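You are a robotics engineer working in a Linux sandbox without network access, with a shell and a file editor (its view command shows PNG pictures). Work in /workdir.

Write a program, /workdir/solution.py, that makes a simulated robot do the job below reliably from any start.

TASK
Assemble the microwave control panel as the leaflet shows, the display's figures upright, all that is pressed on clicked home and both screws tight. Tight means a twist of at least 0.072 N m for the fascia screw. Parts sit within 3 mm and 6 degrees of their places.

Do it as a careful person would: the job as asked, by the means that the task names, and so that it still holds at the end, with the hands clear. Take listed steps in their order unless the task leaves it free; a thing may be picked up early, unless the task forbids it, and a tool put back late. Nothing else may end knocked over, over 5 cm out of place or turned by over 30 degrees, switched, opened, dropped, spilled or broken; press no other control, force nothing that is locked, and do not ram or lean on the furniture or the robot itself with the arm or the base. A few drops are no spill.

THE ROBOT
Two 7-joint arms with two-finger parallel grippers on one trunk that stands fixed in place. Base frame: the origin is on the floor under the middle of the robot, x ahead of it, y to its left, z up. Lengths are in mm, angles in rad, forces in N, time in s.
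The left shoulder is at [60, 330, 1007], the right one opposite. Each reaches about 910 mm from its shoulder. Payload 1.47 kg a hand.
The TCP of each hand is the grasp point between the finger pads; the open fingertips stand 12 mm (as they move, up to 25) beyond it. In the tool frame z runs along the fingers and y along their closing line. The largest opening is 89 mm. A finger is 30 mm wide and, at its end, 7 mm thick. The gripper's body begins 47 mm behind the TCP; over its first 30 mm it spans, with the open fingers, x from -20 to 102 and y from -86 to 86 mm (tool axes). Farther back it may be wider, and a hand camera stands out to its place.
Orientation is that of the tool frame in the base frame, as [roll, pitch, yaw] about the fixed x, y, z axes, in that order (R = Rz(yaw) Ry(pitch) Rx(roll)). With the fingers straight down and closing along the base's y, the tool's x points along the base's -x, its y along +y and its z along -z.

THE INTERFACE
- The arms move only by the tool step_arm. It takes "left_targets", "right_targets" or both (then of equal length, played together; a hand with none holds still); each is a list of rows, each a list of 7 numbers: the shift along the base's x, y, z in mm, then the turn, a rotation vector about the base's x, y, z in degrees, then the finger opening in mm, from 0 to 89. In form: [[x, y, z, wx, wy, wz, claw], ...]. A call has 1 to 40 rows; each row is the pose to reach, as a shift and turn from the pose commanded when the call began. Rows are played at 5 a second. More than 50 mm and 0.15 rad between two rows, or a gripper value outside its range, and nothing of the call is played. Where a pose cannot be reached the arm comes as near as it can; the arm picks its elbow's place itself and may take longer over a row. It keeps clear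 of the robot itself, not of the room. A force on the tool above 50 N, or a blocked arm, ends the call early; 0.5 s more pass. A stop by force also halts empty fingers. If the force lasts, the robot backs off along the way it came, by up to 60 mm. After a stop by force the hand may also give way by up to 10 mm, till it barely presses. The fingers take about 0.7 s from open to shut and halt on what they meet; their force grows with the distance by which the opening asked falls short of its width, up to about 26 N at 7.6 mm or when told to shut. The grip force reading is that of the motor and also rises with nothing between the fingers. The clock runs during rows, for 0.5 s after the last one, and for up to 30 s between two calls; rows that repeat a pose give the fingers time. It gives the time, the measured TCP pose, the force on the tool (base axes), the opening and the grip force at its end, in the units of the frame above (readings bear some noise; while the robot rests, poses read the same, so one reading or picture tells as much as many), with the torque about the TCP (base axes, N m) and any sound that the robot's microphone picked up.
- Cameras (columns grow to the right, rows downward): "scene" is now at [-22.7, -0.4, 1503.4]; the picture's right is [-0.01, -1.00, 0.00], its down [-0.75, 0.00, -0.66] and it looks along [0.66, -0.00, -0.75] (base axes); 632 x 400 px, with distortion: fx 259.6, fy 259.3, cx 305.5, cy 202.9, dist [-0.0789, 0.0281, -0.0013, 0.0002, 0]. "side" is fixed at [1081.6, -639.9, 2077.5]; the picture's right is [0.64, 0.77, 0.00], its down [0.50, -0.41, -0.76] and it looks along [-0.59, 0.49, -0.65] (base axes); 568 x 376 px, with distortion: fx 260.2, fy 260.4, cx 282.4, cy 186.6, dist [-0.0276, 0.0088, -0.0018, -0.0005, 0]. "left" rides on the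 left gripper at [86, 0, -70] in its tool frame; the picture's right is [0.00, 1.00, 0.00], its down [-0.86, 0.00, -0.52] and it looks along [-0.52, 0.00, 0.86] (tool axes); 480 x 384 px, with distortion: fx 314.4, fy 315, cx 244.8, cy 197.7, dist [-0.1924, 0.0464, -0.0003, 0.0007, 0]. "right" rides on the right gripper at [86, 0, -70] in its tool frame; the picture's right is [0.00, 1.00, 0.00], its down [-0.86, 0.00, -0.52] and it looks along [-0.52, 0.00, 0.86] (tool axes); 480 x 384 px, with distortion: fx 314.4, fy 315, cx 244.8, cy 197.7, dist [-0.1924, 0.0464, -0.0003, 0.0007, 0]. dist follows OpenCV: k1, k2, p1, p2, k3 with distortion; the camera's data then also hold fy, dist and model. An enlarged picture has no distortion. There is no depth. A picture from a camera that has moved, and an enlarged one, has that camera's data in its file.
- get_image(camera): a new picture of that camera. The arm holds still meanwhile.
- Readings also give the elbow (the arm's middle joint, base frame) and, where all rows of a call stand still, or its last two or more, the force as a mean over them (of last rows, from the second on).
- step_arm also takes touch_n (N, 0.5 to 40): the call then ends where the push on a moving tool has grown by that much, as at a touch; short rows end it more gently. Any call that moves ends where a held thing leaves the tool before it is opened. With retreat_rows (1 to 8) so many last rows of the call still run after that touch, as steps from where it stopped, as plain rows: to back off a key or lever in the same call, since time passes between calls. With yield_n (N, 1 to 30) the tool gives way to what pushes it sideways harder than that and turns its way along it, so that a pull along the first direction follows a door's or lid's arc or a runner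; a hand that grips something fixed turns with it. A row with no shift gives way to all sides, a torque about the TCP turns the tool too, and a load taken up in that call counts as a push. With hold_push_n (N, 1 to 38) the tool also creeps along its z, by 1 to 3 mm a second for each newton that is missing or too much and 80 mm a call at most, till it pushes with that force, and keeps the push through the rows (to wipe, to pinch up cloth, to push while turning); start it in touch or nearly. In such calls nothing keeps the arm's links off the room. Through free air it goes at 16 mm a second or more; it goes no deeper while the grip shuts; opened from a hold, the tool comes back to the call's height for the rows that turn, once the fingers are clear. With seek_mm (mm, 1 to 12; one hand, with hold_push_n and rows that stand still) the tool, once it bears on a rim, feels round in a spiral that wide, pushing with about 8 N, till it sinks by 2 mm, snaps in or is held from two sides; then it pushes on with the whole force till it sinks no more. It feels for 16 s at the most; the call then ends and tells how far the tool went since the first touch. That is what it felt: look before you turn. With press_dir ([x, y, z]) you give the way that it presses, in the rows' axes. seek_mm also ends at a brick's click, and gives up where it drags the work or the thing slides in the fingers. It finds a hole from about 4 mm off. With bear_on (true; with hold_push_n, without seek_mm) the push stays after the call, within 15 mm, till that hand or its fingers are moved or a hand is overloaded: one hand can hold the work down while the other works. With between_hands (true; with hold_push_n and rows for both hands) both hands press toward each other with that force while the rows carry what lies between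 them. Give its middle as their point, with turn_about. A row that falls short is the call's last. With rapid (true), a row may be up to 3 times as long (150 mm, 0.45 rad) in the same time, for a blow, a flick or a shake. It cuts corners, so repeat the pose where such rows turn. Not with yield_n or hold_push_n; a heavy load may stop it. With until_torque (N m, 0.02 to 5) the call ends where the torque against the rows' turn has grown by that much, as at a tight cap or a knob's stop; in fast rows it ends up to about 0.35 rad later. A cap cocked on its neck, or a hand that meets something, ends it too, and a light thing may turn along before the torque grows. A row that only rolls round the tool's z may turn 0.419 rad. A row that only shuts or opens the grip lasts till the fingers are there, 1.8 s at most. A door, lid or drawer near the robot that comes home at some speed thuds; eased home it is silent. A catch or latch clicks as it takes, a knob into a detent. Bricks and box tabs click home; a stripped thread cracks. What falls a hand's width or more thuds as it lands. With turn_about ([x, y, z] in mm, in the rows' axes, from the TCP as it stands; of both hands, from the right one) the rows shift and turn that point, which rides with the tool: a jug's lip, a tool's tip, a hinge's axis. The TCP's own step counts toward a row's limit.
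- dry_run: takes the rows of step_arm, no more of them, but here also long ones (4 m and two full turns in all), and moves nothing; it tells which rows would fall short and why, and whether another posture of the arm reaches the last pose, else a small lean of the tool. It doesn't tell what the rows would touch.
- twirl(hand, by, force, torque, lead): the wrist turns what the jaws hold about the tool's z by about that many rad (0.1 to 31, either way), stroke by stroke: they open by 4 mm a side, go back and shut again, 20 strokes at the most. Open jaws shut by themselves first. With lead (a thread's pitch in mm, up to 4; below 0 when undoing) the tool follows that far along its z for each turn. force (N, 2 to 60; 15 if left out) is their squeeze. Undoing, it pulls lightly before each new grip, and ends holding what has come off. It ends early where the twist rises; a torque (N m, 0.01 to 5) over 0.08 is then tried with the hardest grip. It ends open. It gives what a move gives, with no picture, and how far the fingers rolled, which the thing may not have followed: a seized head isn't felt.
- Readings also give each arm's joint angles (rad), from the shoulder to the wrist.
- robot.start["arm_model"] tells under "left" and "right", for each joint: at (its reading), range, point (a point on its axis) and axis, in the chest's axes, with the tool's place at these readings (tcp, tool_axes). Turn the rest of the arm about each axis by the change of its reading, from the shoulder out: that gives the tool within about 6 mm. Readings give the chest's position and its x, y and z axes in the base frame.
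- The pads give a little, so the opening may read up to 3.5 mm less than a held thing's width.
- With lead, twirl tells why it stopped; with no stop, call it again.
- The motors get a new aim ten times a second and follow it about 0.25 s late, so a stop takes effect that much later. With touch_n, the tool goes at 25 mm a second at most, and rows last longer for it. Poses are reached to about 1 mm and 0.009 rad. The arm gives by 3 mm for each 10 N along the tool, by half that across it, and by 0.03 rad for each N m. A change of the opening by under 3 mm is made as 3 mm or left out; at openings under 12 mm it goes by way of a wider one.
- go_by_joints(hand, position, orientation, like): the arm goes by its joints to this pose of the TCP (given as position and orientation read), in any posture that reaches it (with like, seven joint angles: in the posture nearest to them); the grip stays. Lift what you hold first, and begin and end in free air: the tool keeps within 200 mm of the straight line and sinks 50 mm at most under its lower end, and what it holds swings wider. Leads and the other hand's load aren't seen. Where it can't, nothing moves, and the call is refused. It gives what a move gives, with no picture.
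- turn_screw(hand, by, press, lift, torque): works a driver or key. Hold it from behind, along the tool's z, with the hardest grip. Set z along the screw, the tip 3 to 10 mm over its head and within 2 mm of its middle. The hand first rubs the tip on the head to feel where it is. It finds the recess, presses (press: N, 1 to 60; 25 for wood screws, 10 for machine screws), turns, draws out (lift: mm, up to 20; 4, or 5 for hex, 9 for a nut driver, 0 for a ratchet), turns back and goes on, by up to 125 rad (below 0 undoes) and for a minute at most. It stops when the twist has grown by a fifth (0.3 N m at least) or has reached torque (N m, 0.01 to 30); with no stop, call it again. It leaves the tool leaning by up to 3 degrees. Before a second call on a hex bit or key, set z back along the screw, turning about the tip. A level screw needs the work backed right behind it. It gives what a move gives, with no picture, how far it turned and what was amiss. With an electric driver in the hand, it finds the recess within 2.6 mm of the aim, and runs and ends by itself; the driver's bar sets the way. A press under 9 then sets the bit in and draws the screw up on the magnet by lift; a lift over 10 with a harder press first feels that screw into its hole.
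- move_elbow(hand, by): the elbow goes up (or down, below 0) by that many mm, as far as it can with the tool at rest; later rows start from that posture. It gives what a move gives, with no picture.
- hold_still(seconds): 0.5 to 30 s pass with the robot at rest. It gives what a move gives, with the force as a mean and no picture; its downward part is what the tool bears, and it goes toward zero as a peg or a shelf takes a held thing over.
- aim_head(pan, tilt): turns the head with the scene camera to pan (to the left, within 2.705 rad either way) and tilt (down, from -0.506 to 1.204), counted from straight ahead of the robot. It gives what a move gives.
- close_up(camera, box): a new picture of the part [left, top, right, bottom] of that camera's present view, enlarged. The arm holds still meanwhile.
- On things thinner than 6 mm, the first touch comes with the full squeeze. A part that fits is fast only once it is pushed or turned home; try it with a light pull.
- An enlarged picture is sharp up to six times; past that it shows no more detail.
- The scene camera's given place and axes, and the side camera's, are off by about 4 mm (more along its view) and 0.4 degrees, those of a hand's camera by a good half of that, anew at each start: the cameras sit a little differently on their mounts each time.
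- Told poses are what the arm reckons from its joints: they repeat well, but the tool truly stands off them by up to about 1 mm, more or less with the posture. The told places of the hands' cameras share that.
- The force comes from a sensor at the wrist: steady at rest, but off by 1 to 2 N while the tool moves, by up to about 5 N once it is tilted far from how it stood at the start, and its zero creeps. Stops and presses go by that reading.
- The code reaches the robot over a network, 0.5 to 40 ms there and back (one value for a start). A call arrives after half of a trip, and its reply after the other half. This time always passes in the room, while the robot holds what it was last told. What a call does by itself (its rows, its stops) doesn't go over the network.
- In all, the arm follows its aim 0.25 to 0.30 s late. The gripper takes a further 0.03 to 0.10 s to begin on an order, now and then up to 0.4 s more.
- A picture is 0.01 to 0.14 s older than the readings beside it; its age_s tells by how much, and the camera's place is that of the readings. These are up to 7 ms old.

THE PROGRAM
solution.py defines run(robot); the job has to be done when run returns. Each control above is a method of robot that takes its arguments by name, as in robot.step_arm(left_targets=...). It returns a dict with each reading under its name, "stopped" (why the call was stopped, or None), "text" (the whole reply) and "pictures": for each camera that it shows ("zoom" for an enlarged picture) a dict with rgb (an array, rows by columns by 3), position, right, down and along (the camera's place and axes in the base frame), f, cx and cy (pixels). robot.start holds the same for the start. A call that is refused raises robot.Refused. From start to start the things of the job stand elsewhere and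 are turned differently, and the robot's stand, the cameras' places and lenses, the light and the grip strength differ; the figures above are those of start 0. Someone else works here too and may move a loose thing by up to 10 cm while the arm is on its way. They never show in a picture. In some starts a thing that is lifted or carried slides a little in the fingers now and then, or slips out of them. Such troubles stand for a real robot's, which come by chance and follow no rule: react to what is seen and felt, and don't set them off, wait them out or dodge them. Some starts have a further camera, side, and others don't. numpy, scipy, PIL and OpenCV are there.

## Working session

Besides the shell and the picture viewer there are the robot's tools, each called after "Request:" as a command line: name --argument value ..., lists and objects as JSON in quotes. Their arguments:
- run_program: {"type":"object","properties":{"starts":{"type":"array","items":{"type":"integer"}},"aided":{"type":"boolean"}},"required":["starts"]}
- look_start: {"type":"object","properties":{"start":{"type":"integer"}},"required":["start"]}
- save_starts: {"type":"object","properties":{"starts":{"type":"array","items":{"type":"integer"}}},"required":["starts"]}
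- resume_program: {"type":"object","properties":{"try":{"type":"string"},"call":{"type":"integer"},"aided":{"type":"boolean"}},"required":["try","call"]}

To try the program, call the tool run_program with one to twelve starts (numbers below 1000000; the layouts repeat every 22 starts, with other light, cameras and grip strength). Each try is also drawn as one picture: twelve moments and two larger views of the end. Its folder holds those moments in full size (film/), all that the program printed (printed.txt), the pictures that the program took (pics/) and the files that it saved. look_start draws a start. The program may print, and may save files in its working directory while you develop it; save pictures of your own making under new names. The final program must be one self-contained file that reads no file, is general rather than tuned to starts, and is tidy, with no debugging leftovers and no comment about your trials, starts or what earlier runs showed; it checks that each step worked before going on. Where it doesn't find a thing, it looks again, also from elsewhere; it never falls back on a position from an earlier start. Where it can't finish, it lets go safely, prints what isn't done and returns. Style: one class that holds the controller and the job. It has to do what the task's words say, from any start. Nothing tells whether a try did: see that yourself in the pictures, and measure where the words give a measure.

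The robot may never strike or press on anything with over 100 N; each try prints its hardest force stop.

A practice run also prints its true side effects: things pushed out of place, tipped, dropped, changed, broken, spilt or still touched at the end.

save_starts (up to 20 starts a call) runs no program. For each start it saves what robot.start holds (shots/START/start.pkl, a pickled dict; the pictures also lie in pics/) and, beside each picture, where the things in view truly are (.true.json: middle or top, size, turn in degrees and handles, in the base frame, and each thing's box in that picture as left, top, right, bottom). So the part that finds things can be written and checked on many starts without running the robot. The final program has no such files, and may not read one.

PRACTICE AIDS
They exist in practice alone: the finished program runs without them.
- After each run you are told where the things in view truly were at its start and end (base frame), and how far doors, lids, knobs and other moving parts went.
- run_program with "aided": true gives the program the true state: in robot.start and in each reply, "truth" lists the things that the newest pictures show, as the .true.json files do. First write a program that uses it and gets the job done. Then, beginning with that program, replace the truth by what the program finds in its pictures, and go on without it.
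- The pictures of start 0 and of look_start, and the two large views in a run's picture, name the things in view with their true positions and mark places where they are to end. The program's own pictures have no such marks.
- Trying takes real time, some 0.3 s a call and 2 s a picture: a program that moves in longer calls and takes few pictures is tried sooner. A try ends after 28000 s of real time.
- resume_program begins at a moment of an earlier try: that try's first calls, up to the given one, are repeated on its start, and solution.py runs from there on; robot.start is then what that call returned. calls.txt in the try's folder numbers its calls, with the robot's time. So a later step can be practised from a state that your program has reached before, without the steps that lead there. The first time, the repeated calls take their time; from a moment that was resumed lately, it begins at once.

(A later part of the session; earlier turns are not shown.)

Request:
run_program --starts '[44,45,46,47,48,49,50,51,52,53,54,24]' --aided true

```text
start 44: the program ran to its end; ended at 223 s after 167 calls; force stops 0; side effects: none; picture: runs/055_start44/film.png
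truly, at the start (base frame, mm): panel housing middle [608.0, 13.0, 759.0], turned -72.0 degrees; panel circuit board middle [741.0, 29.0, 768.0], turned -89.0 degrees; panel fascia middle [818.0, 6.0, 755.0], turned -93.0 degrees; display module middle [625.0, 312.0, 751.0], turned -60.0 degrees; plug-in relay middle [672.0, 218.0, 748.0], turned -90.0 degrees; plug-in relay middle [592.0, 395.0, 748.0], turned -120.0 degrees; buzzer middle [641.0, 413.0, 747.0], turned -75.0 degrees; blue panel button middle [744.0, -179.0, 746.0], turned -92.0 degrees; yellow panel button middle [567.0, -228.0, 746.0], turned -113.0 degrees; white panel button middle [641.0, -315.0, 746.0], turned -109.0 degrees; red panel button middle [698.0, -195.0, 746.0], turned -86.0 degrees; green panel button middle [557.0, -270.0, 746.0], turned -89.0 degrees; panel knob middle [688.0, 324.0, 748.0], turned -73.0 degrees; panel knob middle [762.0, 416.0, 748.0], turned -73.0 degrees; fascia screw middle [720.0, -250.0, 757.0], turned -116.0 degrees; fascia screw middle [705.0, -282.0, 757.0], turned -116.0 degrees
truly, at the end (base frame, mm): panel housing middle [608.0, 13.0, 759.0], turned -72.0 degrees; panel circuit board middle [743.0, 27.0, 768.0], turned -89.0 degrees; panel fascia middle [818.0, 6.0, 755.0], turned -93.0 degrees; display module middle [625.0, 312.0, 751.0], turned -60.0 degrees; plug-in relay middle [672.0, 218.0, 748.0], turned -90.0 degrees; plug-in relay middle [592.0, 395.0, 748.0], turned -120.0 degrees; buzzer middle [641.0, 413.0, 747.0], turned -75.0 degrees; blue panel button middle [744.0, -179.0, 746.0], turned -92.0 degrees; yellow panel button middle [567.0, -228.0, 746.0], turned -113.0 degrees; red panel button middle [698.0, -195.0, 746.0],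 turned -86.0 degrees; green panel button middle [557.0, -270.0, 746.0], turned -89.0 degrees; panel knob middle [688.0, 324.0, 748.0], turned -73.0 degrees; panel knob middle [762.0, 416.0, 748.0], turned -73.0 degrees; fascia screw middle [720.0, -250.0, 757.0], turned -116.0 degrees; fascia screw block middle [712.0, -266.0, 748.0], turned -116.0 degrees
Try 1 to lay the board in failed: the panel is no longer under the hand.
Try 2 to lay the board in failed: the panel is no longer under the hand.
Try 3 to lay the board in failed: the panel is no longer under the hand.
Try 4 to lay the board in failed: the panel is no longer under the hand.
Try 5 to lay the board in failed: the panel is no longer under the hand.
Not done: lay the board in, set a display on, click a display home, set a buzzer on, click a buzzer home, set a relay on, click a relay home, set a relay on, click a relay home, fit the fascia, set the left screw in, set the right screw in, tighten the left screw, tighten the right screw, read the buttons' colours, set button 1 on, click button 1 home, set button 2 on, click button 2 home, set button 3 on, click button 3 home, set button 4 on, click button 4 home, set button 5 on, click button 5 home, set knob 1 on, click knob 1 home, set knob 2 on, click knob 2 home.

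start 45: the program ran to its end; ended at 168 s after 133 calls; force stops 0; side effects: cp board is still touched; picture: runs/055_start45/film.png
truly, at the start (base frame, mm): panel housing middle [643.0, 70.0, 759.0], turned -85.0 degrees; panel circuit board middle [740.0, 50.0, 768.0], turned -90.0 degrees; panel fascia middle [822.0, 78.0, 755.0], turned -94.0 degrees; display module middle [610.0, 300.0, 751.0], turned -63.0 degrees; plug-in relay middle [678.0, 282.0, 748.0], turned -82.0 degrees; plug-in relay middle [628.0, 366.0, 748.0], turned -71.0 degrees; buzzer middle [603.0, 447.0, 747.0], turned -50.0 degrees; blue panel button middle [741.0, -251.0, 746.0], turned -63.0 degrees; yellow panel button middle [564.0, -164.0, 746.0], turned -86.0 degrees; white panel button middle [602.0, -272.0, 746.0], turned -88.0 degrees; red panel button middle [707.0, -153.0, 746.0], turned -95.0 degrees; green panel button middle [719.0, -193.0, 746.0], turned -88.0 degrees; panel knob middle [719.0, 332.0, 748.0], turned -116.0 degrees; panel knob middle [774.0, 387.0, 748.0], turned -104.0 degrees; fascia screw middle [777.0, -156.0, 757.0], turned -98.0 degrees; fascia screw middle [772.0, -192.0, 757.0], turned -98.0 degrees
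truly, at the end (base frame, mm): panel housing middle [641.0, 71.0, 759.0], turned -85.0 degrees; panel circuit board middle [419.0, 467.0, 981.0], turned -90.0 degrees; panel fascia middle [822.0, 78.0, 755.0], turned -94.0 degrees; display module middle [610.0, 300.0, 751.0], turned -63.0 degrees; plug-in relay middle [678.0, 282.0, 748.0], turned -82.0 degrees; plug-in relay middle [628.0, 366.0, 748.0], turned -71.0 degrees; buzzer middle [603.0, 447.0, 747.0], turned -50.0 degrees; red panel button middle [707.0, -153.0, 746.0], turned -95.0 degrees; green panel button middle [719.0, -193.0, 746.0], turned -88.0 degrees; panel knob middle [719.0, 332.0, 748.0], turned -116.0 degrees; panel knob middle [774.0, 387.0, 748.0], turned -104.0 degrees; fascia screw middle [777.0, -156.0, 757.0], turned -98.0 degrees; purple screwdriver middle [615.0, -378.0, 755.0], turned 14.0 degrees
Try 1 to lay the board in failed: the panel is no longer under the hand.
Try 2 to lay the board in failed: the panel is no longer under the hand.
Try 3 to lay the board in failed: the panel is no longer under the hand.
Try 4 to lay the board in failed: the panel is no longer under the hand.
Try 5 to lay the board in failed: the rows must be a list of 1 to 40 entries.
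While leaving: the rows must be a list of 1 to 40 entries.
Not done: lay the board in, set a display on, click a display home, set a buzzer on, click a buzzer home, set a relay on, click a relay home, set a relay on, click a relay home, fit the fascia, set the left screw in, set the right screw in, tighten the left screw, tighten the right screw, read the buttons' colours, set button 1 on, click button 1 home, set button 2 on, click button 2 home, set button 3 on, click button 3 home, set button 4 on, click button 4 home, set button 5 on, click button 5 home, set knob 1 on, click knob 1 home, set knob 2 on, click knob 2 home.

start 46: the program ran to its end; ended at 225 s after 167 calls; force stops 0; side effects: none; picture: runs/055_start46/film.png
truly, at the start (base frame, mm): panel housing middle [600.0, 33.0, 759.0], turned -97.0 degrees; panel circuit board middle [718.0, 22.0, 768.0], turned -87.0 degrees; panel fascia middle [824.0, -54.0, 755.0], turned -93.0 degrees; display module middle [612.0, 344.0, 751.0], turned -100.0 degrees; plug-in relay middle [732.0, 206.0, 748.0], turned -79.0 degrees; plug-in relay middle [567.0, 387.0, 748.0], turned -124.0 degrees; buzzer middle [678.0, 403.0, 747.0], turned -108.0 degrees; blue panel button middle [550.0, -195.0, 746.0], turned -95.0 degrees; yellow panel button middle [611.0, -199.0, 746.0], turned -116.0 degrees; white panel button middle [664.0, -299.0, 746.0], turned -104.0 degrees; red panel button middle [653.0, -211.0, 746.0], turned -93.0 degrees; green panel button middle [592.0, -273.0, 746.0], turned -109.0 degrees; panel knob middle [676.0, 345.0, 748.0], turned -118.0 degrees; panel knob middle [743.0, 299.0, 748.0], turned -100.0 degrees; fascia screw middle [704.0, -194.0, 757.0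], turned -75.0 degrees; fascia screw middle [713.0, -228.0, 757.0], turned -75.0 degrees
truly, at the end (base frame, mm): panel housing middle [600.0, 33.0, 759.0], turned -97.0 degrees; panel circuit board middle [718.0, 21.0, 768.0], turned -87.0 degrees; panel fascia middle [824.0, -54.0, 755.0], turned -93.0 degrees; display module middle [612.0, 344.0, 751.0], turned -100.0 degrees; plug-in relay middle [732.0, 206.0, 748.0], turned -79.0 degrees; plug-in relay middle [567.0, 387.0, 748.0], turned -124.0 degrees; buzzer middle [678.0, 403.0, 747.0], turned -108.0 degrees; blue panel button middle [550.0, -195.0, 746.0], turned -95.0 degrees; yellow panel button middle [611.0, -199.0, 746.0], turned -116.0 degrees; white panel button middle [664.0, -299.0, 746.0], turned -104.0 degrees; red panel button middle [653.0, -211.0, 746.0], turned -93.0 degrees; green panel button middle [592.0, -273.0, 746.0], turned -109.0 degrees; panel knob middle [676.0, 345.0, 748.0], turned -118.0 degrees; panel knob middle [743.0, 299.0, 748.0], turned -100.0 degrees; fascia screw middle [704.0, -194.0, 757.0], turned -75.0 degrees; fascia screw middle [713.0, -228.0, 757.0], turned -75.0 degrees
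Try 1 to lay the board in failed: the panel is no longer under the hand.
Try 2 to lay the board in failed: the panel is no longer under the hand.
Try 3 to lay the board in failed: the panel is no longer under the hand.
Try 4 to lay the board in failed: the panel is no longer under the hand.
Try 5 to lay the board in failed: the panel is no longer under the hand.
Not done: lay the board in, set a display on, click a display home, set a buzzer on, click a buzzer home, set a relay on, click a relay home, set a relay on, click a relay home, fit the fascia, set the left screw in, set the right screw in, tighten the left screw, tighten the right screw, read the buttons' colours, set button 1 on, click button 1 home, set button 2 on, click button 2 home, set button 3 on, click button 3 home, set button 4 on, click button 4 home, set button 5 on, click button 5 home, set knob 1 on, click knob 1 home, set knob 2 on, click knob 2 home.

start 47: the program ran to its end; ended at 216 s after 167 calls; force stops 0; side effects: none; picture: runs/055_start47/film.png
truly, at the start (base frame, mm): panel housing middle [611.0, 50.0, 759.0], turned -90.0 degrees; panel circuit board middle [749.0, 17.0, 768.0], turned -89.0 degrees; panel fascia middle [832.0, -16.0, 755.0], turned -86.0 degrees; display module middle [643.0, 307.0, 751.0], turned -116.0 degrees; plug-in relay middle [783.0, 197.0, 748.0], turned -71.0 degrees; plug-in relay middle [633.0, 391.0, 748.0], turned -59.0 degrees; buzzer middle [715.0, 407.0, 747.0], turned -118.0 degrees; blue panel button middle [575.0, -203.0, 746.0], turned -80.0 degrees; yellow panel button middle [542.0, -155.0, 746.0], turned -72.0 degrees; white panel button middle [525.0, -214.0, 746.0], turned -115.0 degrees; red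 panel button middle [693.0, -98.0, 746.0], turned -67.0 degrees; green panel button middle [559.0, -250.0, 746.0], turned -73.0 degrees; panel knob middle [730.0, 234.0, 748.0], turned -76.0 degrees; panel knob middle [858.0, 368.0, 748.0], turned -123.0 degrees; fascia screw middle [734.0, -177.0, 757.0], turned -82.0 degrees; fascia screw middle [738.0, -212.0, 757.0], turned -82.0 degrees
truly, at the end (base frame, mm): panel housing middle [611.0, 50.0, 759.0], turned -90.0 degrees; panel circuit board middle [749.0, 15.0, 768.0], turned -89.0 degrees; panel fascia middle [832.0, -16.0, 755.0], turned -86.0 degrees; display module middle [643.0, 307.0, 751.0], turned -116.0 degrees; plug-in relay middle [783.0, 197.0, 748.0], turned -71.0 degrees; plug-in relay middle [633.0, 391.0, 748.0], turned -59.0 degrees; buzzer middle [715.0, 407.0, 747.0], turned -118.0 degrees; white panel button middle [525.0, -214.0, 746.0], turned -115.0 degrees; red panel button middle [693.0, -98.0, 746.0], turned -67.0 degrees; green panel button middle [559.0, -250.0, 746.0], turned -73.0 degrees; panel knob middle [730.0, 234.0, 748.0], turned -76.0 degrees; panel knob middle [858.0, 368.0, 748.0], turned -123.0 degrees; purple screwdriver middle [746.0, -317.0, 755.0], turned 5.0 degrees
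Try 1 to lay the board in failed: the panel is no longer under the hand.
Try 2 to lay the board in failed: the panel is no longer under the hand.
Try 3 to lay the board in failed: the panel is no longer under the hand.
Try 4 to lay the board in failed: the panel is no longer under the hand.
Try 5 to lay the board in failed: the panel is no longer under the hand.
Not done: lay the board in, set a display on, click a display home, set a buzzer on, click a buzzer home, set a relay on, click a relay home, set a relay on, click a relay home, fit the fascia, set the left screw in, set the right screw in, tighten the left screw, tighten the right screw, read the buttons' colours, set button 1 on, click button 1 home, set button 2 on, click button 2 home, set button 3 on, click button 3 home, set button 4 on, click button 4 home, set button 5 on, click button 5 home, set knob 1 on, click knob 1 home, set knob 2 on, click knob 2 home.

start 48: the program ran to its end; ended at 216 s after 167 calls; force stops 0; side effects: none; picture: runs/055_start48/film.png
truly, at the start (base frame, mm): panel housing middle [598.0, 49.0, 759.0], turned -85.0 degrees; panel circuit board middle [707.0, 88.0, 768.0], turned -91.0 degrees; panel fascia middle [830.0, 46.0, 755.0], turned -89.0 degrees; display module middle [606.0, 310.0, 751.0], turned -68.0 degrees; plug-in relay middle [680.0, 269.0, 748.0], turned -100.0 degrees; plug-in relay middle [787.0, 247.0, 748.0], turned -101.0 degrees; buzzer middle [725.0, 401.0, 747.0], turned -118.0 degrees; blue panel button middle [756.0, -140.0, 746.0], turned -100.0 degrees; yellow panel button middle [524.0, -90.0, 746.0], turned -91.0 degrees; white panel button middle [618.0, -206.0, 746.0], turned -123.0 degrees; red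 panel button middle [622.0, -162.0, 746.0], turned -118.0 degrees; green panel button middle [565.0, -277.0, 746.0], turned -99.0 degrees; panel knob middle [901.0, 199.0, 748.0], turned -100.0 degrees; panel knob middle [646.0, 376.0, 748.0], turned -67.0 degrees; fascia screw middle [730.0, -211.0, 757.0], turned -103.0 degrees; fascia screw middle [722.0, -246.0, 757.0], turned -103.0 degrees
truly, at the end (base frame, mm): panel housing middle [598.0, 49.0, 759.0], turned -85.0 degrees; panel circuit board middle [708.0, 87.0, 768.0], turned -92.0 degrees; panel fascia middle [830.0, 46.0, 755.0], turned -89.0 degrees; display module middle [606.0, 310.0, 751.0], turned -68.0 degrees; plug-in relay middle [680.0, 269.0, 748.0], turned -100.0 degrees; plug-in relay middle [787.0, 247.0, 748.0], turned -101.0 degrees; buzzer middle [725.0, 401.0, 747.0], turned -118.0 degrees; blue panel button middle [756.0, -140.0, 746.0], turned -100.0 degrees; yellow panel button middle [524.0, -90.0, 746.0], turned -91.0 degrees; white panel button middle [618.0, -206.0, 746.0], turned -123.0 degrees; red panel button middle [622.0, -162.0, 746.0], turned -118.0 degrees; panel knob middle [901.0, 199.0, 748.0], turned -100.0 degrees; panel knob middle [646.0, 376.0, 748.0], turned -67.0 degrees; fascia screw middle [730.0, -211.0, 757.0], turned -103.0 degrees; fascia screw middle [722.0, -246.0, 757.0], turned -103.0 degrees; purple screwdriver middle [777.0, -382.0, 755.0], turned -14.0 degrees
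Try 1 to lay the board in failed: the panel is no longer under the hand.
Try 2 to lay the board in failed: the panel is no longer under the hand.
Try 3 to lay the board in failed: the panel is no longer under the hand.
Try 4 to lay the board in failed: the panel is no longer under the hand.
Try 5 to lay the board in failed: the panel is no longer under the hand.
Not done: lay the board in, set a display on, click a display home, set a buzzer on, click a buzzer home, set a relay on, click a relay home, set a relay on, click a relay home, fit the fascia, set the left screw in, set the right screw in, tighten the left screw, tighten the right screw, read the buttons' colours, set button 1 on, click button 1 home, set button 2 on, click button 2 home, set button 3 on, click button 3 home, set button 4 on, click button 4 home, set button 5 on, click button 5 home, set knob 1 on, click knob 1 home, set knob 2 on, click knob 2 home.

start 49: the program ran to its end; ended at 1117 s after 747 calls; force stops 0; side effects: none; picture: runs/055_start49/film.png
truly, at the start (base frame, mm): panel housing middle [614.0, 76.0, 759.0], turned -87.0 degrees; panel circuit board middle [725.0, 112.0, 768.0], turned -82.0 degrees; panel fascia middle [837.0, -9.0, 755.0], turned -98.0 degrees; display module middle [533.0, 242.0, 751.0], turned -95.0 degrees; plug-in relay middle [636.0, 287.0, 748.0], turned -105.0 degrees; plug-in relay middle [653.0, 326.0, 748.0], turned -110.0 degrees; buzzer middle [577.0, 407.0, 747.0], turned -82.0 degrees; blue panel button middle [557.0, -155.0, 746.0], turned -123.0 degrees; yellow panel button middle [684.0, -124.0, 746.0], turned -107.0 degrees; white panel button middle [591.0, -192.0, 746.0], turned -94.0 degrees; red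 panel button middle [741.0, -154.0, 746.0], turned -105.0 degrees; green panel button middle [688.0, -285.0, 746.0], turned -101.0 degrees; panel knob middle [879.0, 241.0, 748.0], turned -117.0 degrees; panel knob middle [808.0, 254.0, 748.0], turned -118.0 degrees; fascia screw middle [747.0, -237.0, 757.0], turned -82.0 degrees; fascia screw middle [752.0, -273.0, 757.0], turned -82.0 degrees
truly, at the end (base frame, mm): panel housing middle [610.0, 77.0, 759.0], turned -87.0 degrees; panel circuit board middle [610.0, 77.0, 774.0], turned -87.0 degrees; panel fascia middle [610.0, 77.0, 767.0], turned -87.0 degrees; display module middle [606.0, 147.0, 769.0], turned -87.0 degrees; plug-in relay middle [622.0, 48.0, 767.0], turned -88.0 degrees; plug-in relay middle [624.0, 10.0, 767.0], turned -87.0 degrees; buzzer middle [627.0, -25.0, 765.0], turned -79.0 degrees; blue panel button middle [597.0, 91.0, 789.0], turned -104.0 degrees; yellow panel button middle [599.0, 65.0, 789.0], turned -45.0 degrees; white panel button middle [600.0, 39.0, 789.0], turned -31.0 degrees; red panel button middle [601.0, 13.0, 789.0], turned -47.0 degrees; green panel button middle [603.0, -13.0, 789.0], turned -23.0 degrees; panel knob middle [616.0, -49.0, 792.0], turned -144.0 degrees; panel knob middle [603.0, 203.0, 792.0], turned -118.0 degrees; fascia screw middle [619.0, -81.0, 777.0], turned -100.0 degrees; fascia screw middle [602.0, 235.0, 777.0], turned -118.0 degrees
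Try 1 to set a display on failed: the fingers met something over the display.
Try 1 to set button 4 on failed: the fingers did not get the red button.
The panel is assembled.

start 50: the program ran to its end; ended at 1063 s after 728 calls; force stops 0; side effects: none; picture: runs/055_start50/film.png
truly, at the start (base frame, mm): panel housing middle [622.0, 50.0, 759.0], turned -97.0 degrees; panel circuit board middle [734.0, 24.0, 768.0], turned -89.0 degrees; panel fascia middle [826.0, 84.0, 755.0], turned -94.0 degrees; display module middle [724.0, 223.0, 751.0], turned -53.0 degrees; plug-in relay middle [610.0, 331.0, 748.0], turned -55.0 degrees; plug-in relay middle [570.0, 343.0, 748.0], turned -88.0 degrees; buzzer middle [632.0, 418.0, 747.0], turned -112.0 degrees; blue panel button middle [565.0, -187.0, 746.0], turned -58.0 degrees; yellow panel button middle [522.0, -214.0, 746.0], turned -67.0 degrees; white panel button middle [712.0, -180.0, 746.0], turned -79.0 degrees; red panel button middle [658.0, -188.0, 746.0], turned -65.0 degrees; green panel button middle [614.0, -209.0, 746.0], turned -98.0 degrees; panel knob middle [683.0, 353.0, 748.0], turned -94.0 degrees; panel knob middle [729.0, 410.0, 748.0], turned -81.0 degrees; board rest middle [734.0, 24.0, 745.0], turned -89.0 degrees
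truly, at the end (base frame, mm): panel housing middle [621.0, 51.0, 759.0], turned -97.0 degrees; panel circuit board middle [620.0, 51.0, 774.0], turned -97.0 degrees; panel fascia middle [620.0, 52.0, 767.0], turned -97.0 degrees; display module middle [629.0, 121.0, 769.0], turned -97.0 degrees; plug-in relay middle [623.0, -17.0, 767.0], turned -97.0 degrees; plug-in relay middle [628.0, 20.0, 767.0], turned -97.0 degrees; buzzer middle [620.0, -52.0, 765.0], turned -119.0 degrees; white panel button middle [604.0, 15.0, 789.0], turned 35.0 degrees; red panel button middle [601.0, -11.0, 789.0], turned -12.0 degrees; green panel button middle [597.0, -36.0, 789.0], turned -46.0 degrees; panel knob middle [636.0, 176.0, 792.0], turned -107.0 degrees; panel knob middle [605.0, -74.0, 792.0], turned -130.0 degrees; fascia screw middle [601.0, -105.0, 777.0], turned -111.0 degrees; purple screwdriver middle [759.0, -376.0, 755.0], turned 0.0 degrees
Try 1 to lay the board in failed: the panel is no longer under the hand.
Try 2 to lay the board in failed: the panel is no longer under the hand.
Try 3 to lay the board in failed: the rows must be a list of 1 to 40 entries.
The panel is assembled.

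start 51: the program ran to its end; ended at 1043 s after 696 calls; force stops 0; side effects: none; picture: runs/055_start51/film.png
truly, at the start (base frame, mm): panel housing middle [605.0, 14.0, 759.0], turned -73.0 degrees; panel circuit board middle [733.0, 64.0, 768.0], turned -89.0 degrees; panel fascia middle [811.0, 82.0, 755.0], turned -89.0 degrees; display module middle [572.0, 290.0, 751.0], turned -70.0 degrees; plug-in relay middle [666.0, 222.0, 748.0], turned -72.0 degrees; plug-in relay middle [664.0, 361.0, 748.0], turned -121.0 degrees; buzzer middle [784.0, 391.0, 747.0], turned -123.0 degrees; blue panel button middle [660.0, -250.0, 746.0], turned -98.0 degrees; yellow panel button middle [566.0, -199.0, 746.0], turned -90.0 degrees; white panel button middle [744.0, -259.0, 746.0], turned -93.0 degrees; red panel button middle [702.0, -210.0, 746.0], turned -103.0 degrees; green panel button middle [596.0, -260.0, 746.0], turned -69.0 degrees; panel knob middle [734.0, 270.0, 748.0], turned -61.0 degrees; panel knob middle [763.0, 343.0, 748.0], turned -103.0 degrees; fascia screw middle [753.0, -132.0, 757.0], turned -80.0 degrees; fascia screw middle [760.0, -167.0, 757.0], turned -80.0 degrees
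truly, at the end (base frame, mm): panel housing middle [606.0, 15.0, 759.0], turned -73.0 degrees; panel circuit board middle [605.0, 15.0, 774.0], turned -73.0 degrees; panel fascia middle [606.0, 15.0, 767.0], turned -73.0 degrees; display module middle [585.0, 82.0, 770.0], turned -73.0 degrees; plug-in relay middle [636.0, -47.0, 767.0], turned -73.0 degrees; plug-in relay middle [625.0, -11.0, 767.0], turned -73.0 degrees; buzzer middle [647.0, -80.0, 765.0], turned -91.0 degrees; blue panel button middle [590.0, 25.0, 789.0], turned -81.0 degrees; yellow panel button middle [597.0, 0.0, 789.0], turned -13.0 degrees; white panel button middle [605.0, -25.0, 789.0], turned -1.0 degrees; red panel button middle [612.0, -50.0, 789.0], turned -27.0 degrees; green panel button middle [620.0, -75.0, 789.0], turned 23.0 degrees; panel knob middle [568.0, 135.0, 792.0], turned -89.0 degrees; panel knob middle [642.0, -106.0, 792.0], turned -146.0 degrees; fascia screw middle [559.0, 166.0, 777.0], turned -74.0 degrees; fascia screw middle [652.0, -136.0, 777.0], turned -102.0 degrees
The panel is assembled.

start 52: the program ran to its end; ended at 232 s after 167 calls; force stops 0; side effects: none; picture: runs/055_start52/film.png
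truly, at the start (base frame, mm): panel housing middle [599.0, 63.0, 759.0], turned -103.0 degrees; panel circuit board middle [737.0, 35.0, 768.0], turned -88.0 degrees; panel fascia middle [815.0, 55.0, 755.0], turned -93.0 degrees; display module middle [559.0, 318.0, 751.0], turned -79.0 degrees; plug-in relay middle [746.0, 210.0, 748.0], turned -71.0 degrees; plug-in relay middle [606.0, 307.0, 748.0], turned -98.0 degrees; buzzer middle [783.0, 357.0, 747.0], turned -119.0 degrees; blue panel button middle [654.0, -145.0, 746.0], turned -129.0 degrees; yellow panel button middle [545.0, -166.0, 746.0], turned -122.0 degrees; white panel button middle [593.0, -280.0, 746.0], turned -91.0 degrees; red panel button middle [641.0, -216.0, 746.0], turned -86.0 degrees; green panel button middle [548.0, -206.0, 746.0], turned -112.0 degrees; panel knob middle [819.0, 289.0, 748.0], turned -97.0 degrees; panel knob middle [717.0, 330.0, 748.0], turned -83.0 degrees; fascia screw middle [708.0, -195.0, 757.0], turned -61.0 degrees; fascia screw middle [725.0, -227.0, 757.0], turned -61.0 degrees
truly, at the end (base frame, mm): panel housing middle [599.0, 63.0, 759.0], turned -103.0 degrees; panel circuit board middle [739.0, 34.0, 768.0], turned -88.0 degrees; panel fascia middle [815.0, 55.0, 755.0], turned -93.0 degrees; display module middle [559.0, 318.0, 751.0], turned -79.0 degrees; plug-in relay middle [746.0, 210.0, 748.0], turned -71.0 degrees; plug-in relay middle [606.0, 307.0, 748.0], turned -98.0 degrees; buzzer middle [783.0, 357.0, 747.0], turned -119.0 degrees; blue panel button middle [654.0, -145.0, 746.0], turned -129.0 degrees; yellow panel button middle [545.0, -166.0, 746.0], turned -122.0 degrees; white panel button middle [593.0, -280.0, 746.0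], turned -91.0 degrees; red panel button middle [641.0, -216.0, 746.0], turned -86.0 degrees; green panel button middle [548.0, -206.0, 746.0], turned -112.0 degrees; panel knob middle [819.0, 289.0, 748.0], turned -97.0 degrees; panel knob middle [717.0, 330.0, 748.0], turned -83.0 degrees; purple screwdriver middle [636.0, -366.0, 755.0], turned 1.0 degrees
Try 1 to lay the board in failed: the panel is no longer under the hand.
Try 2 to lay the board in failed: the panel is no longer under the hand.
Try 3 to lay the board in failed: the panel is no longer under the hand.
Try 4 to lay the board in failed: the panel is no longer under the hand.
Try 5 to lay the board in failed: the panel is no longer under the hand.
Not done: lay the board in, set a display on, click a display home, set a buzzer on, click a buzzer home, set a relay on, click a relay home, set a relay on, click a relay home, fit the fascia, set the left screw in, set the right screw in, tighten the left screw, tighten the right screw, read the buttons' colours, set button 1 on, click button 1 home, set button 2 on, click button 2 home, set button 3 on, click button 3 home, set button 4 on, click button 4 home, set button 5 on, click button 5 home, set knob 1 on, click knob 1 home, set knob 2 on, click knob 2 home.

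start 53: the program ran to its end; ended at 1079 s after 739 calls; force stops 0; side effects: none; picture: runs/055_start53/film.png
truly, at the start (base frame, mm): panel housing middle [625.0, 23.0, 759.0], turned -90.0 degrees; panel circuit board middle [709.0, 21.0, 768.0], turned -92.0 degrees; panel fascia middle [830.0, -18.0, 755.0], turned -86.0 degrees; display module middle [606.0, 277.0, 751.0], turned -60.0 degrees; plug-in relay middle [664.0, 228.0, 748.0], turned -105.0 degrees; plug-in relay middle [662.0, 270.0, 748.0], turned -119.0 degrees; buzzer middle [759.0, 299.0, 747.0], turned -64.0 degrees; blue panel button middle [775.0, -258.0, 746.0], turned -65.0 degrees; yellow panel button middle [544.0, -120.0, 746.0], turned -75.0 degrees; white panel button middle [566.0, -325.0, 746.0], turned -116.0 degrees; red panel button middle [569.0, -198.0, 746.0], turned -124.0 degrees; green panel button middle [574.0, -254.0, 746.0], turned -86.0 degrees; panel knob middle [741.0, 229.0, 748.0], turned -89.0 degrees; panel knob middle [815.0, 295.0, 748.0], turned -65.0 degrees; fascia screw middle [718.0, -224.0, 757.0], turned -91.0 degrees; fascia screw middle [718.0, -260.0, 757.0], turned -91.0 degrees
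truly, at the end (base frame, mm): panel housing middle [627.0, 27.0, 759.0], turned -89.0 degrees; panel circuit board middle [627.0, 27.0, 774.0], turned -90.0 degrees; panel fascia middle [626.0, 26.0, 767.0], turned -89.0 degrees; display module middle [626.0, 97.0, 769.0], turned -90.0 degrees; plug-in relay middle [638.0, -41.0, 767.0], turned -89.0 degrees; plug-in relay middle [638.0, -3.0, 767.0], turned -89.0 degrees; buzzer middle [640.0, -76.0, 765.0], turned -33.0 degrees; blue panel button middle [615.0, 41.0, 789.0], turned -33.0 degrees; yellow panel button middle [615.0, 15.0, 789.0], turned -105.0 degrees; red panel button middle [615.0, -37.0, 789.0], turned -64.0 degrees; green panel button middle [615.0, -63.0, 789.0], turned -26.0 degrees; panel knob middle [628.0, -99.0, 792.0], turned -119.0 degrees; panel knob middle [626.0, 153.0, 792.0], turned -64.0 degrees; fascia screw middle [628.0, -131.0, 777.0], turned -179.0 degrees; fascia screw middle [626.0, 185.0, 777.0], turned -48.0 degrees
Try 1 to lay the board in failed: no hand reaches both the board and its seat.
Try 1 to set button 3 on failed: the fingers met something over the white button.
Try 2 to set button 3 on failed: the fingers met something over the white button.
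The panel is assembled.

start 54: the program ran to its end; ended at 217 s after 167 calls; force stops 0; side effects: none; picture: runs/055_start54/film.png
truly, at the start (base frame, mm): panel housing middle [624.0, 23.0, 759.0], turned -81.0 degrees; panel circuit board middle [739.0, 65.0, 768.0], turned -88.0 degrees; panel fascia middle [817.0, 25.0, 755.0], turned -88.0 degrees; display module middle [644.0, 341.0, 751.0], turned -80.0 degrees; plug-in relay middle [588.0, 310.0, 748.0], turned -68.0 degrees; plug-in relay middle [715.0, 359.0, 748.0], turned -61.0 degrees; buzzer middle [614.0, 408.0, 747.0], turned -99.0 degrees; blue panel button middle [667.0, -275.0, 746.0], turned -79.0 degrees; yellow panel button middle [534.0, -180.0, 746.0], turned -81.0 degrees; white panel button middle [569.0, -203.0, 746.0], turned -79.0 degrees; red panel button middle [653.0, -217.0, 746.0], turned -108.0 degrees; green panel button middle [524.0, -251.0, 746.0], turned -67.0 degrees; panel knob middle [837.0, 250.0, 748.0], turned -60.0 degrees; panel knob middle [774.0, 307.0, 748.0], turned -128.0 degrees; fascia screw middle [736.0, -188.0, 757.0], turned -69.0 degrees; fascia screw middle [750.0, -222.0, 757.0], turned -69.0 degrees
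truly, at the end (base frame, mm): panel housing middle [624.0, 23.0, 759.0], turned -81.0 degrees; panel circuit board middle [740.0, 63.0, 768.0], turned -89.0 degrees; panel fascia middle [817.0, 25.0, 755.0], turned -88.0 degrees; display module middle [644.0, 341.0, 751.0], turned -80.0 degrees; plug-in relay middle [588.0, 310.0, 748.0], turned -68.0 degrees; plug-in relay middle [715.0, 359.0, 748.0], turned -61.0 degrees; buzzer middle [614.0, 408.0, 747.0], turned -99.0 degrees; yellow panel button middle [534.0, -180.0, 746.0], turned -81.0 degrees; white panel button middle [569.0, -203.0, 746.0], turned -79.0 degrees; red panel button middle [653.0, -217.0, 746.0], turned -108.0 degrees; green panel button middle [524.0, -251.0, 746.0], turned -67.0 degrees; panel knob middle [837.0, 250.0, 748.0], turned -60.0 degrees; panel knob middle [774.0, 307.0, 748.0], turned -128.0 degrees; fascia screw middle [736.0, -188.0, 757.0], turned -69.0 degrees; fascia screw middle [750.0, -222.0, 757.0], turned -69.0 degrees; purple screwdriver middle [763.0, -385.0, 755.0], turned 11.0 degrees
Try 1 to lay the board in failed: the panel is no longer under the hand.
Try 2 to lay the board in failed: the panel is no longer under the hand.
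Try 3 to lay the board in failed: the panel is no longer under the hand.
Try 4 to lay the board in failed: the panel is no longer under the hand.
Try 5 to lay the board in failed: the panel is no longer under the hand.
Not done: lay the board in, set a display on, click a display home, set a buzzer on, click a buzzer home, set a relay on, click a relay home, set a relay on, click a relay home, fit the fascia, set the left screw in, set the right screw in, tighten the left screw, tighten the right screw, read the buttons' colours, set button 1 on, click button 1 home, set button 2 on, click button 2 home, set button 3 on, click button 3 home, set button 4 on, click button 4 home, set button 5 on, click button 5 home, set knob 1 on, click knob 1 home, set knob 2 on, click knob 2 home.

start 24: the program ran to its end; ended at 1035 s after 701 calls; force stops 0; side effects: none; picture: runs/055_start24/film.png
truly, at the start (base frame, mm): panel housing middle [600.0, 32.0, 759.0], turned -97.0 degrees; panel circuit board middle [718.0, 21.0, 768.0], turned -87.0 degrees; panel fascia middle [824.0, -54.0, 755.0], turned -93.0 degrees; display module middle [612.0, 343.0, 751.0], turned -100.0 degrees; plug-in relay middle [732.0, 205.0, 748.0], turned -79.0 degrees; plug-in relay middle [568.0, 387.0, 748.0], turned -124.0 degrees; buzzer middle [678.0, 403.0, 747.0], turned -108.0 degrees; blue panel button middle [549.0, -196.0, 746.0], turned -95.0 degrees; yellow panel button middle [611.0, -200.0, 746.0], turned -116.0 degrees; white panel button middle [664.0, -299.0, 746.0], turned -104.0 degrees; red panel button middle [653.0, -212.0, 746.0], turned -93.0 degrees; green panel button middle [592.0, -274.0, 746.0], turned -109.0 degrees; panel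 knob middle [676.0, 345.0, 748.0], turned -118.0 degrees; panel knob middle [744.0, 299.0, 748.0], turned -100.0 degrees; fascia screw middle [704.0, -194.0, 757.0], turned -75.0 degrees; fascia screw middle [713.0, -229.0, 757.0], turned -75.0 degrees
truly, at the end (base frame, mm): panel housing middle [600.0, 33.0, 759.0], turned -97.0 degrees; panel circuit board middle [600.0, 34.0, 774.0], turned -97.0 degrees; panel fascia middle [600.0, 34.0, 767.0], turned -97.0 degrees; display module middle [608.0, 103.0, 770.0], turned -97.0 degrees; plug-in relay middle [602.0, -35.0, 767.0], turned -97.0 degrees; plug-in relay middle [607.0, 3.0, 767.0], turned -97.0 degrees; buzzer middle [599.0, -70.0, 765.0], turned -100.0 degrees; blue panel button middle [589.0, 49.0, 789.0], turned -72.0 degrees; yellow panel button middle [586.0, 23.0, 789.0], turned -62.0 degrees; white panel button middle [583.0, -3.0, 789.0], turned -36.0 degrees; red panel button middle [580.0, -28.0, 789.0], turned -39.0 degrees; green panel button middle [577.0, -54.0, 789.0], turned -40.0 degrees; panel knob middle [615.0, 159.0, 792.0], turned -126.0 degrees; panel knob middle [585.0, -91.0, 792.0], turned -152.0 degrees; fascia screw middle [581.0, -124.0, 777.0], turned -96.0 degrees; purple screwdriver middle [626.0, -387.0, 755.0], turned 22.0 degrees
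The panel is assembled.
```

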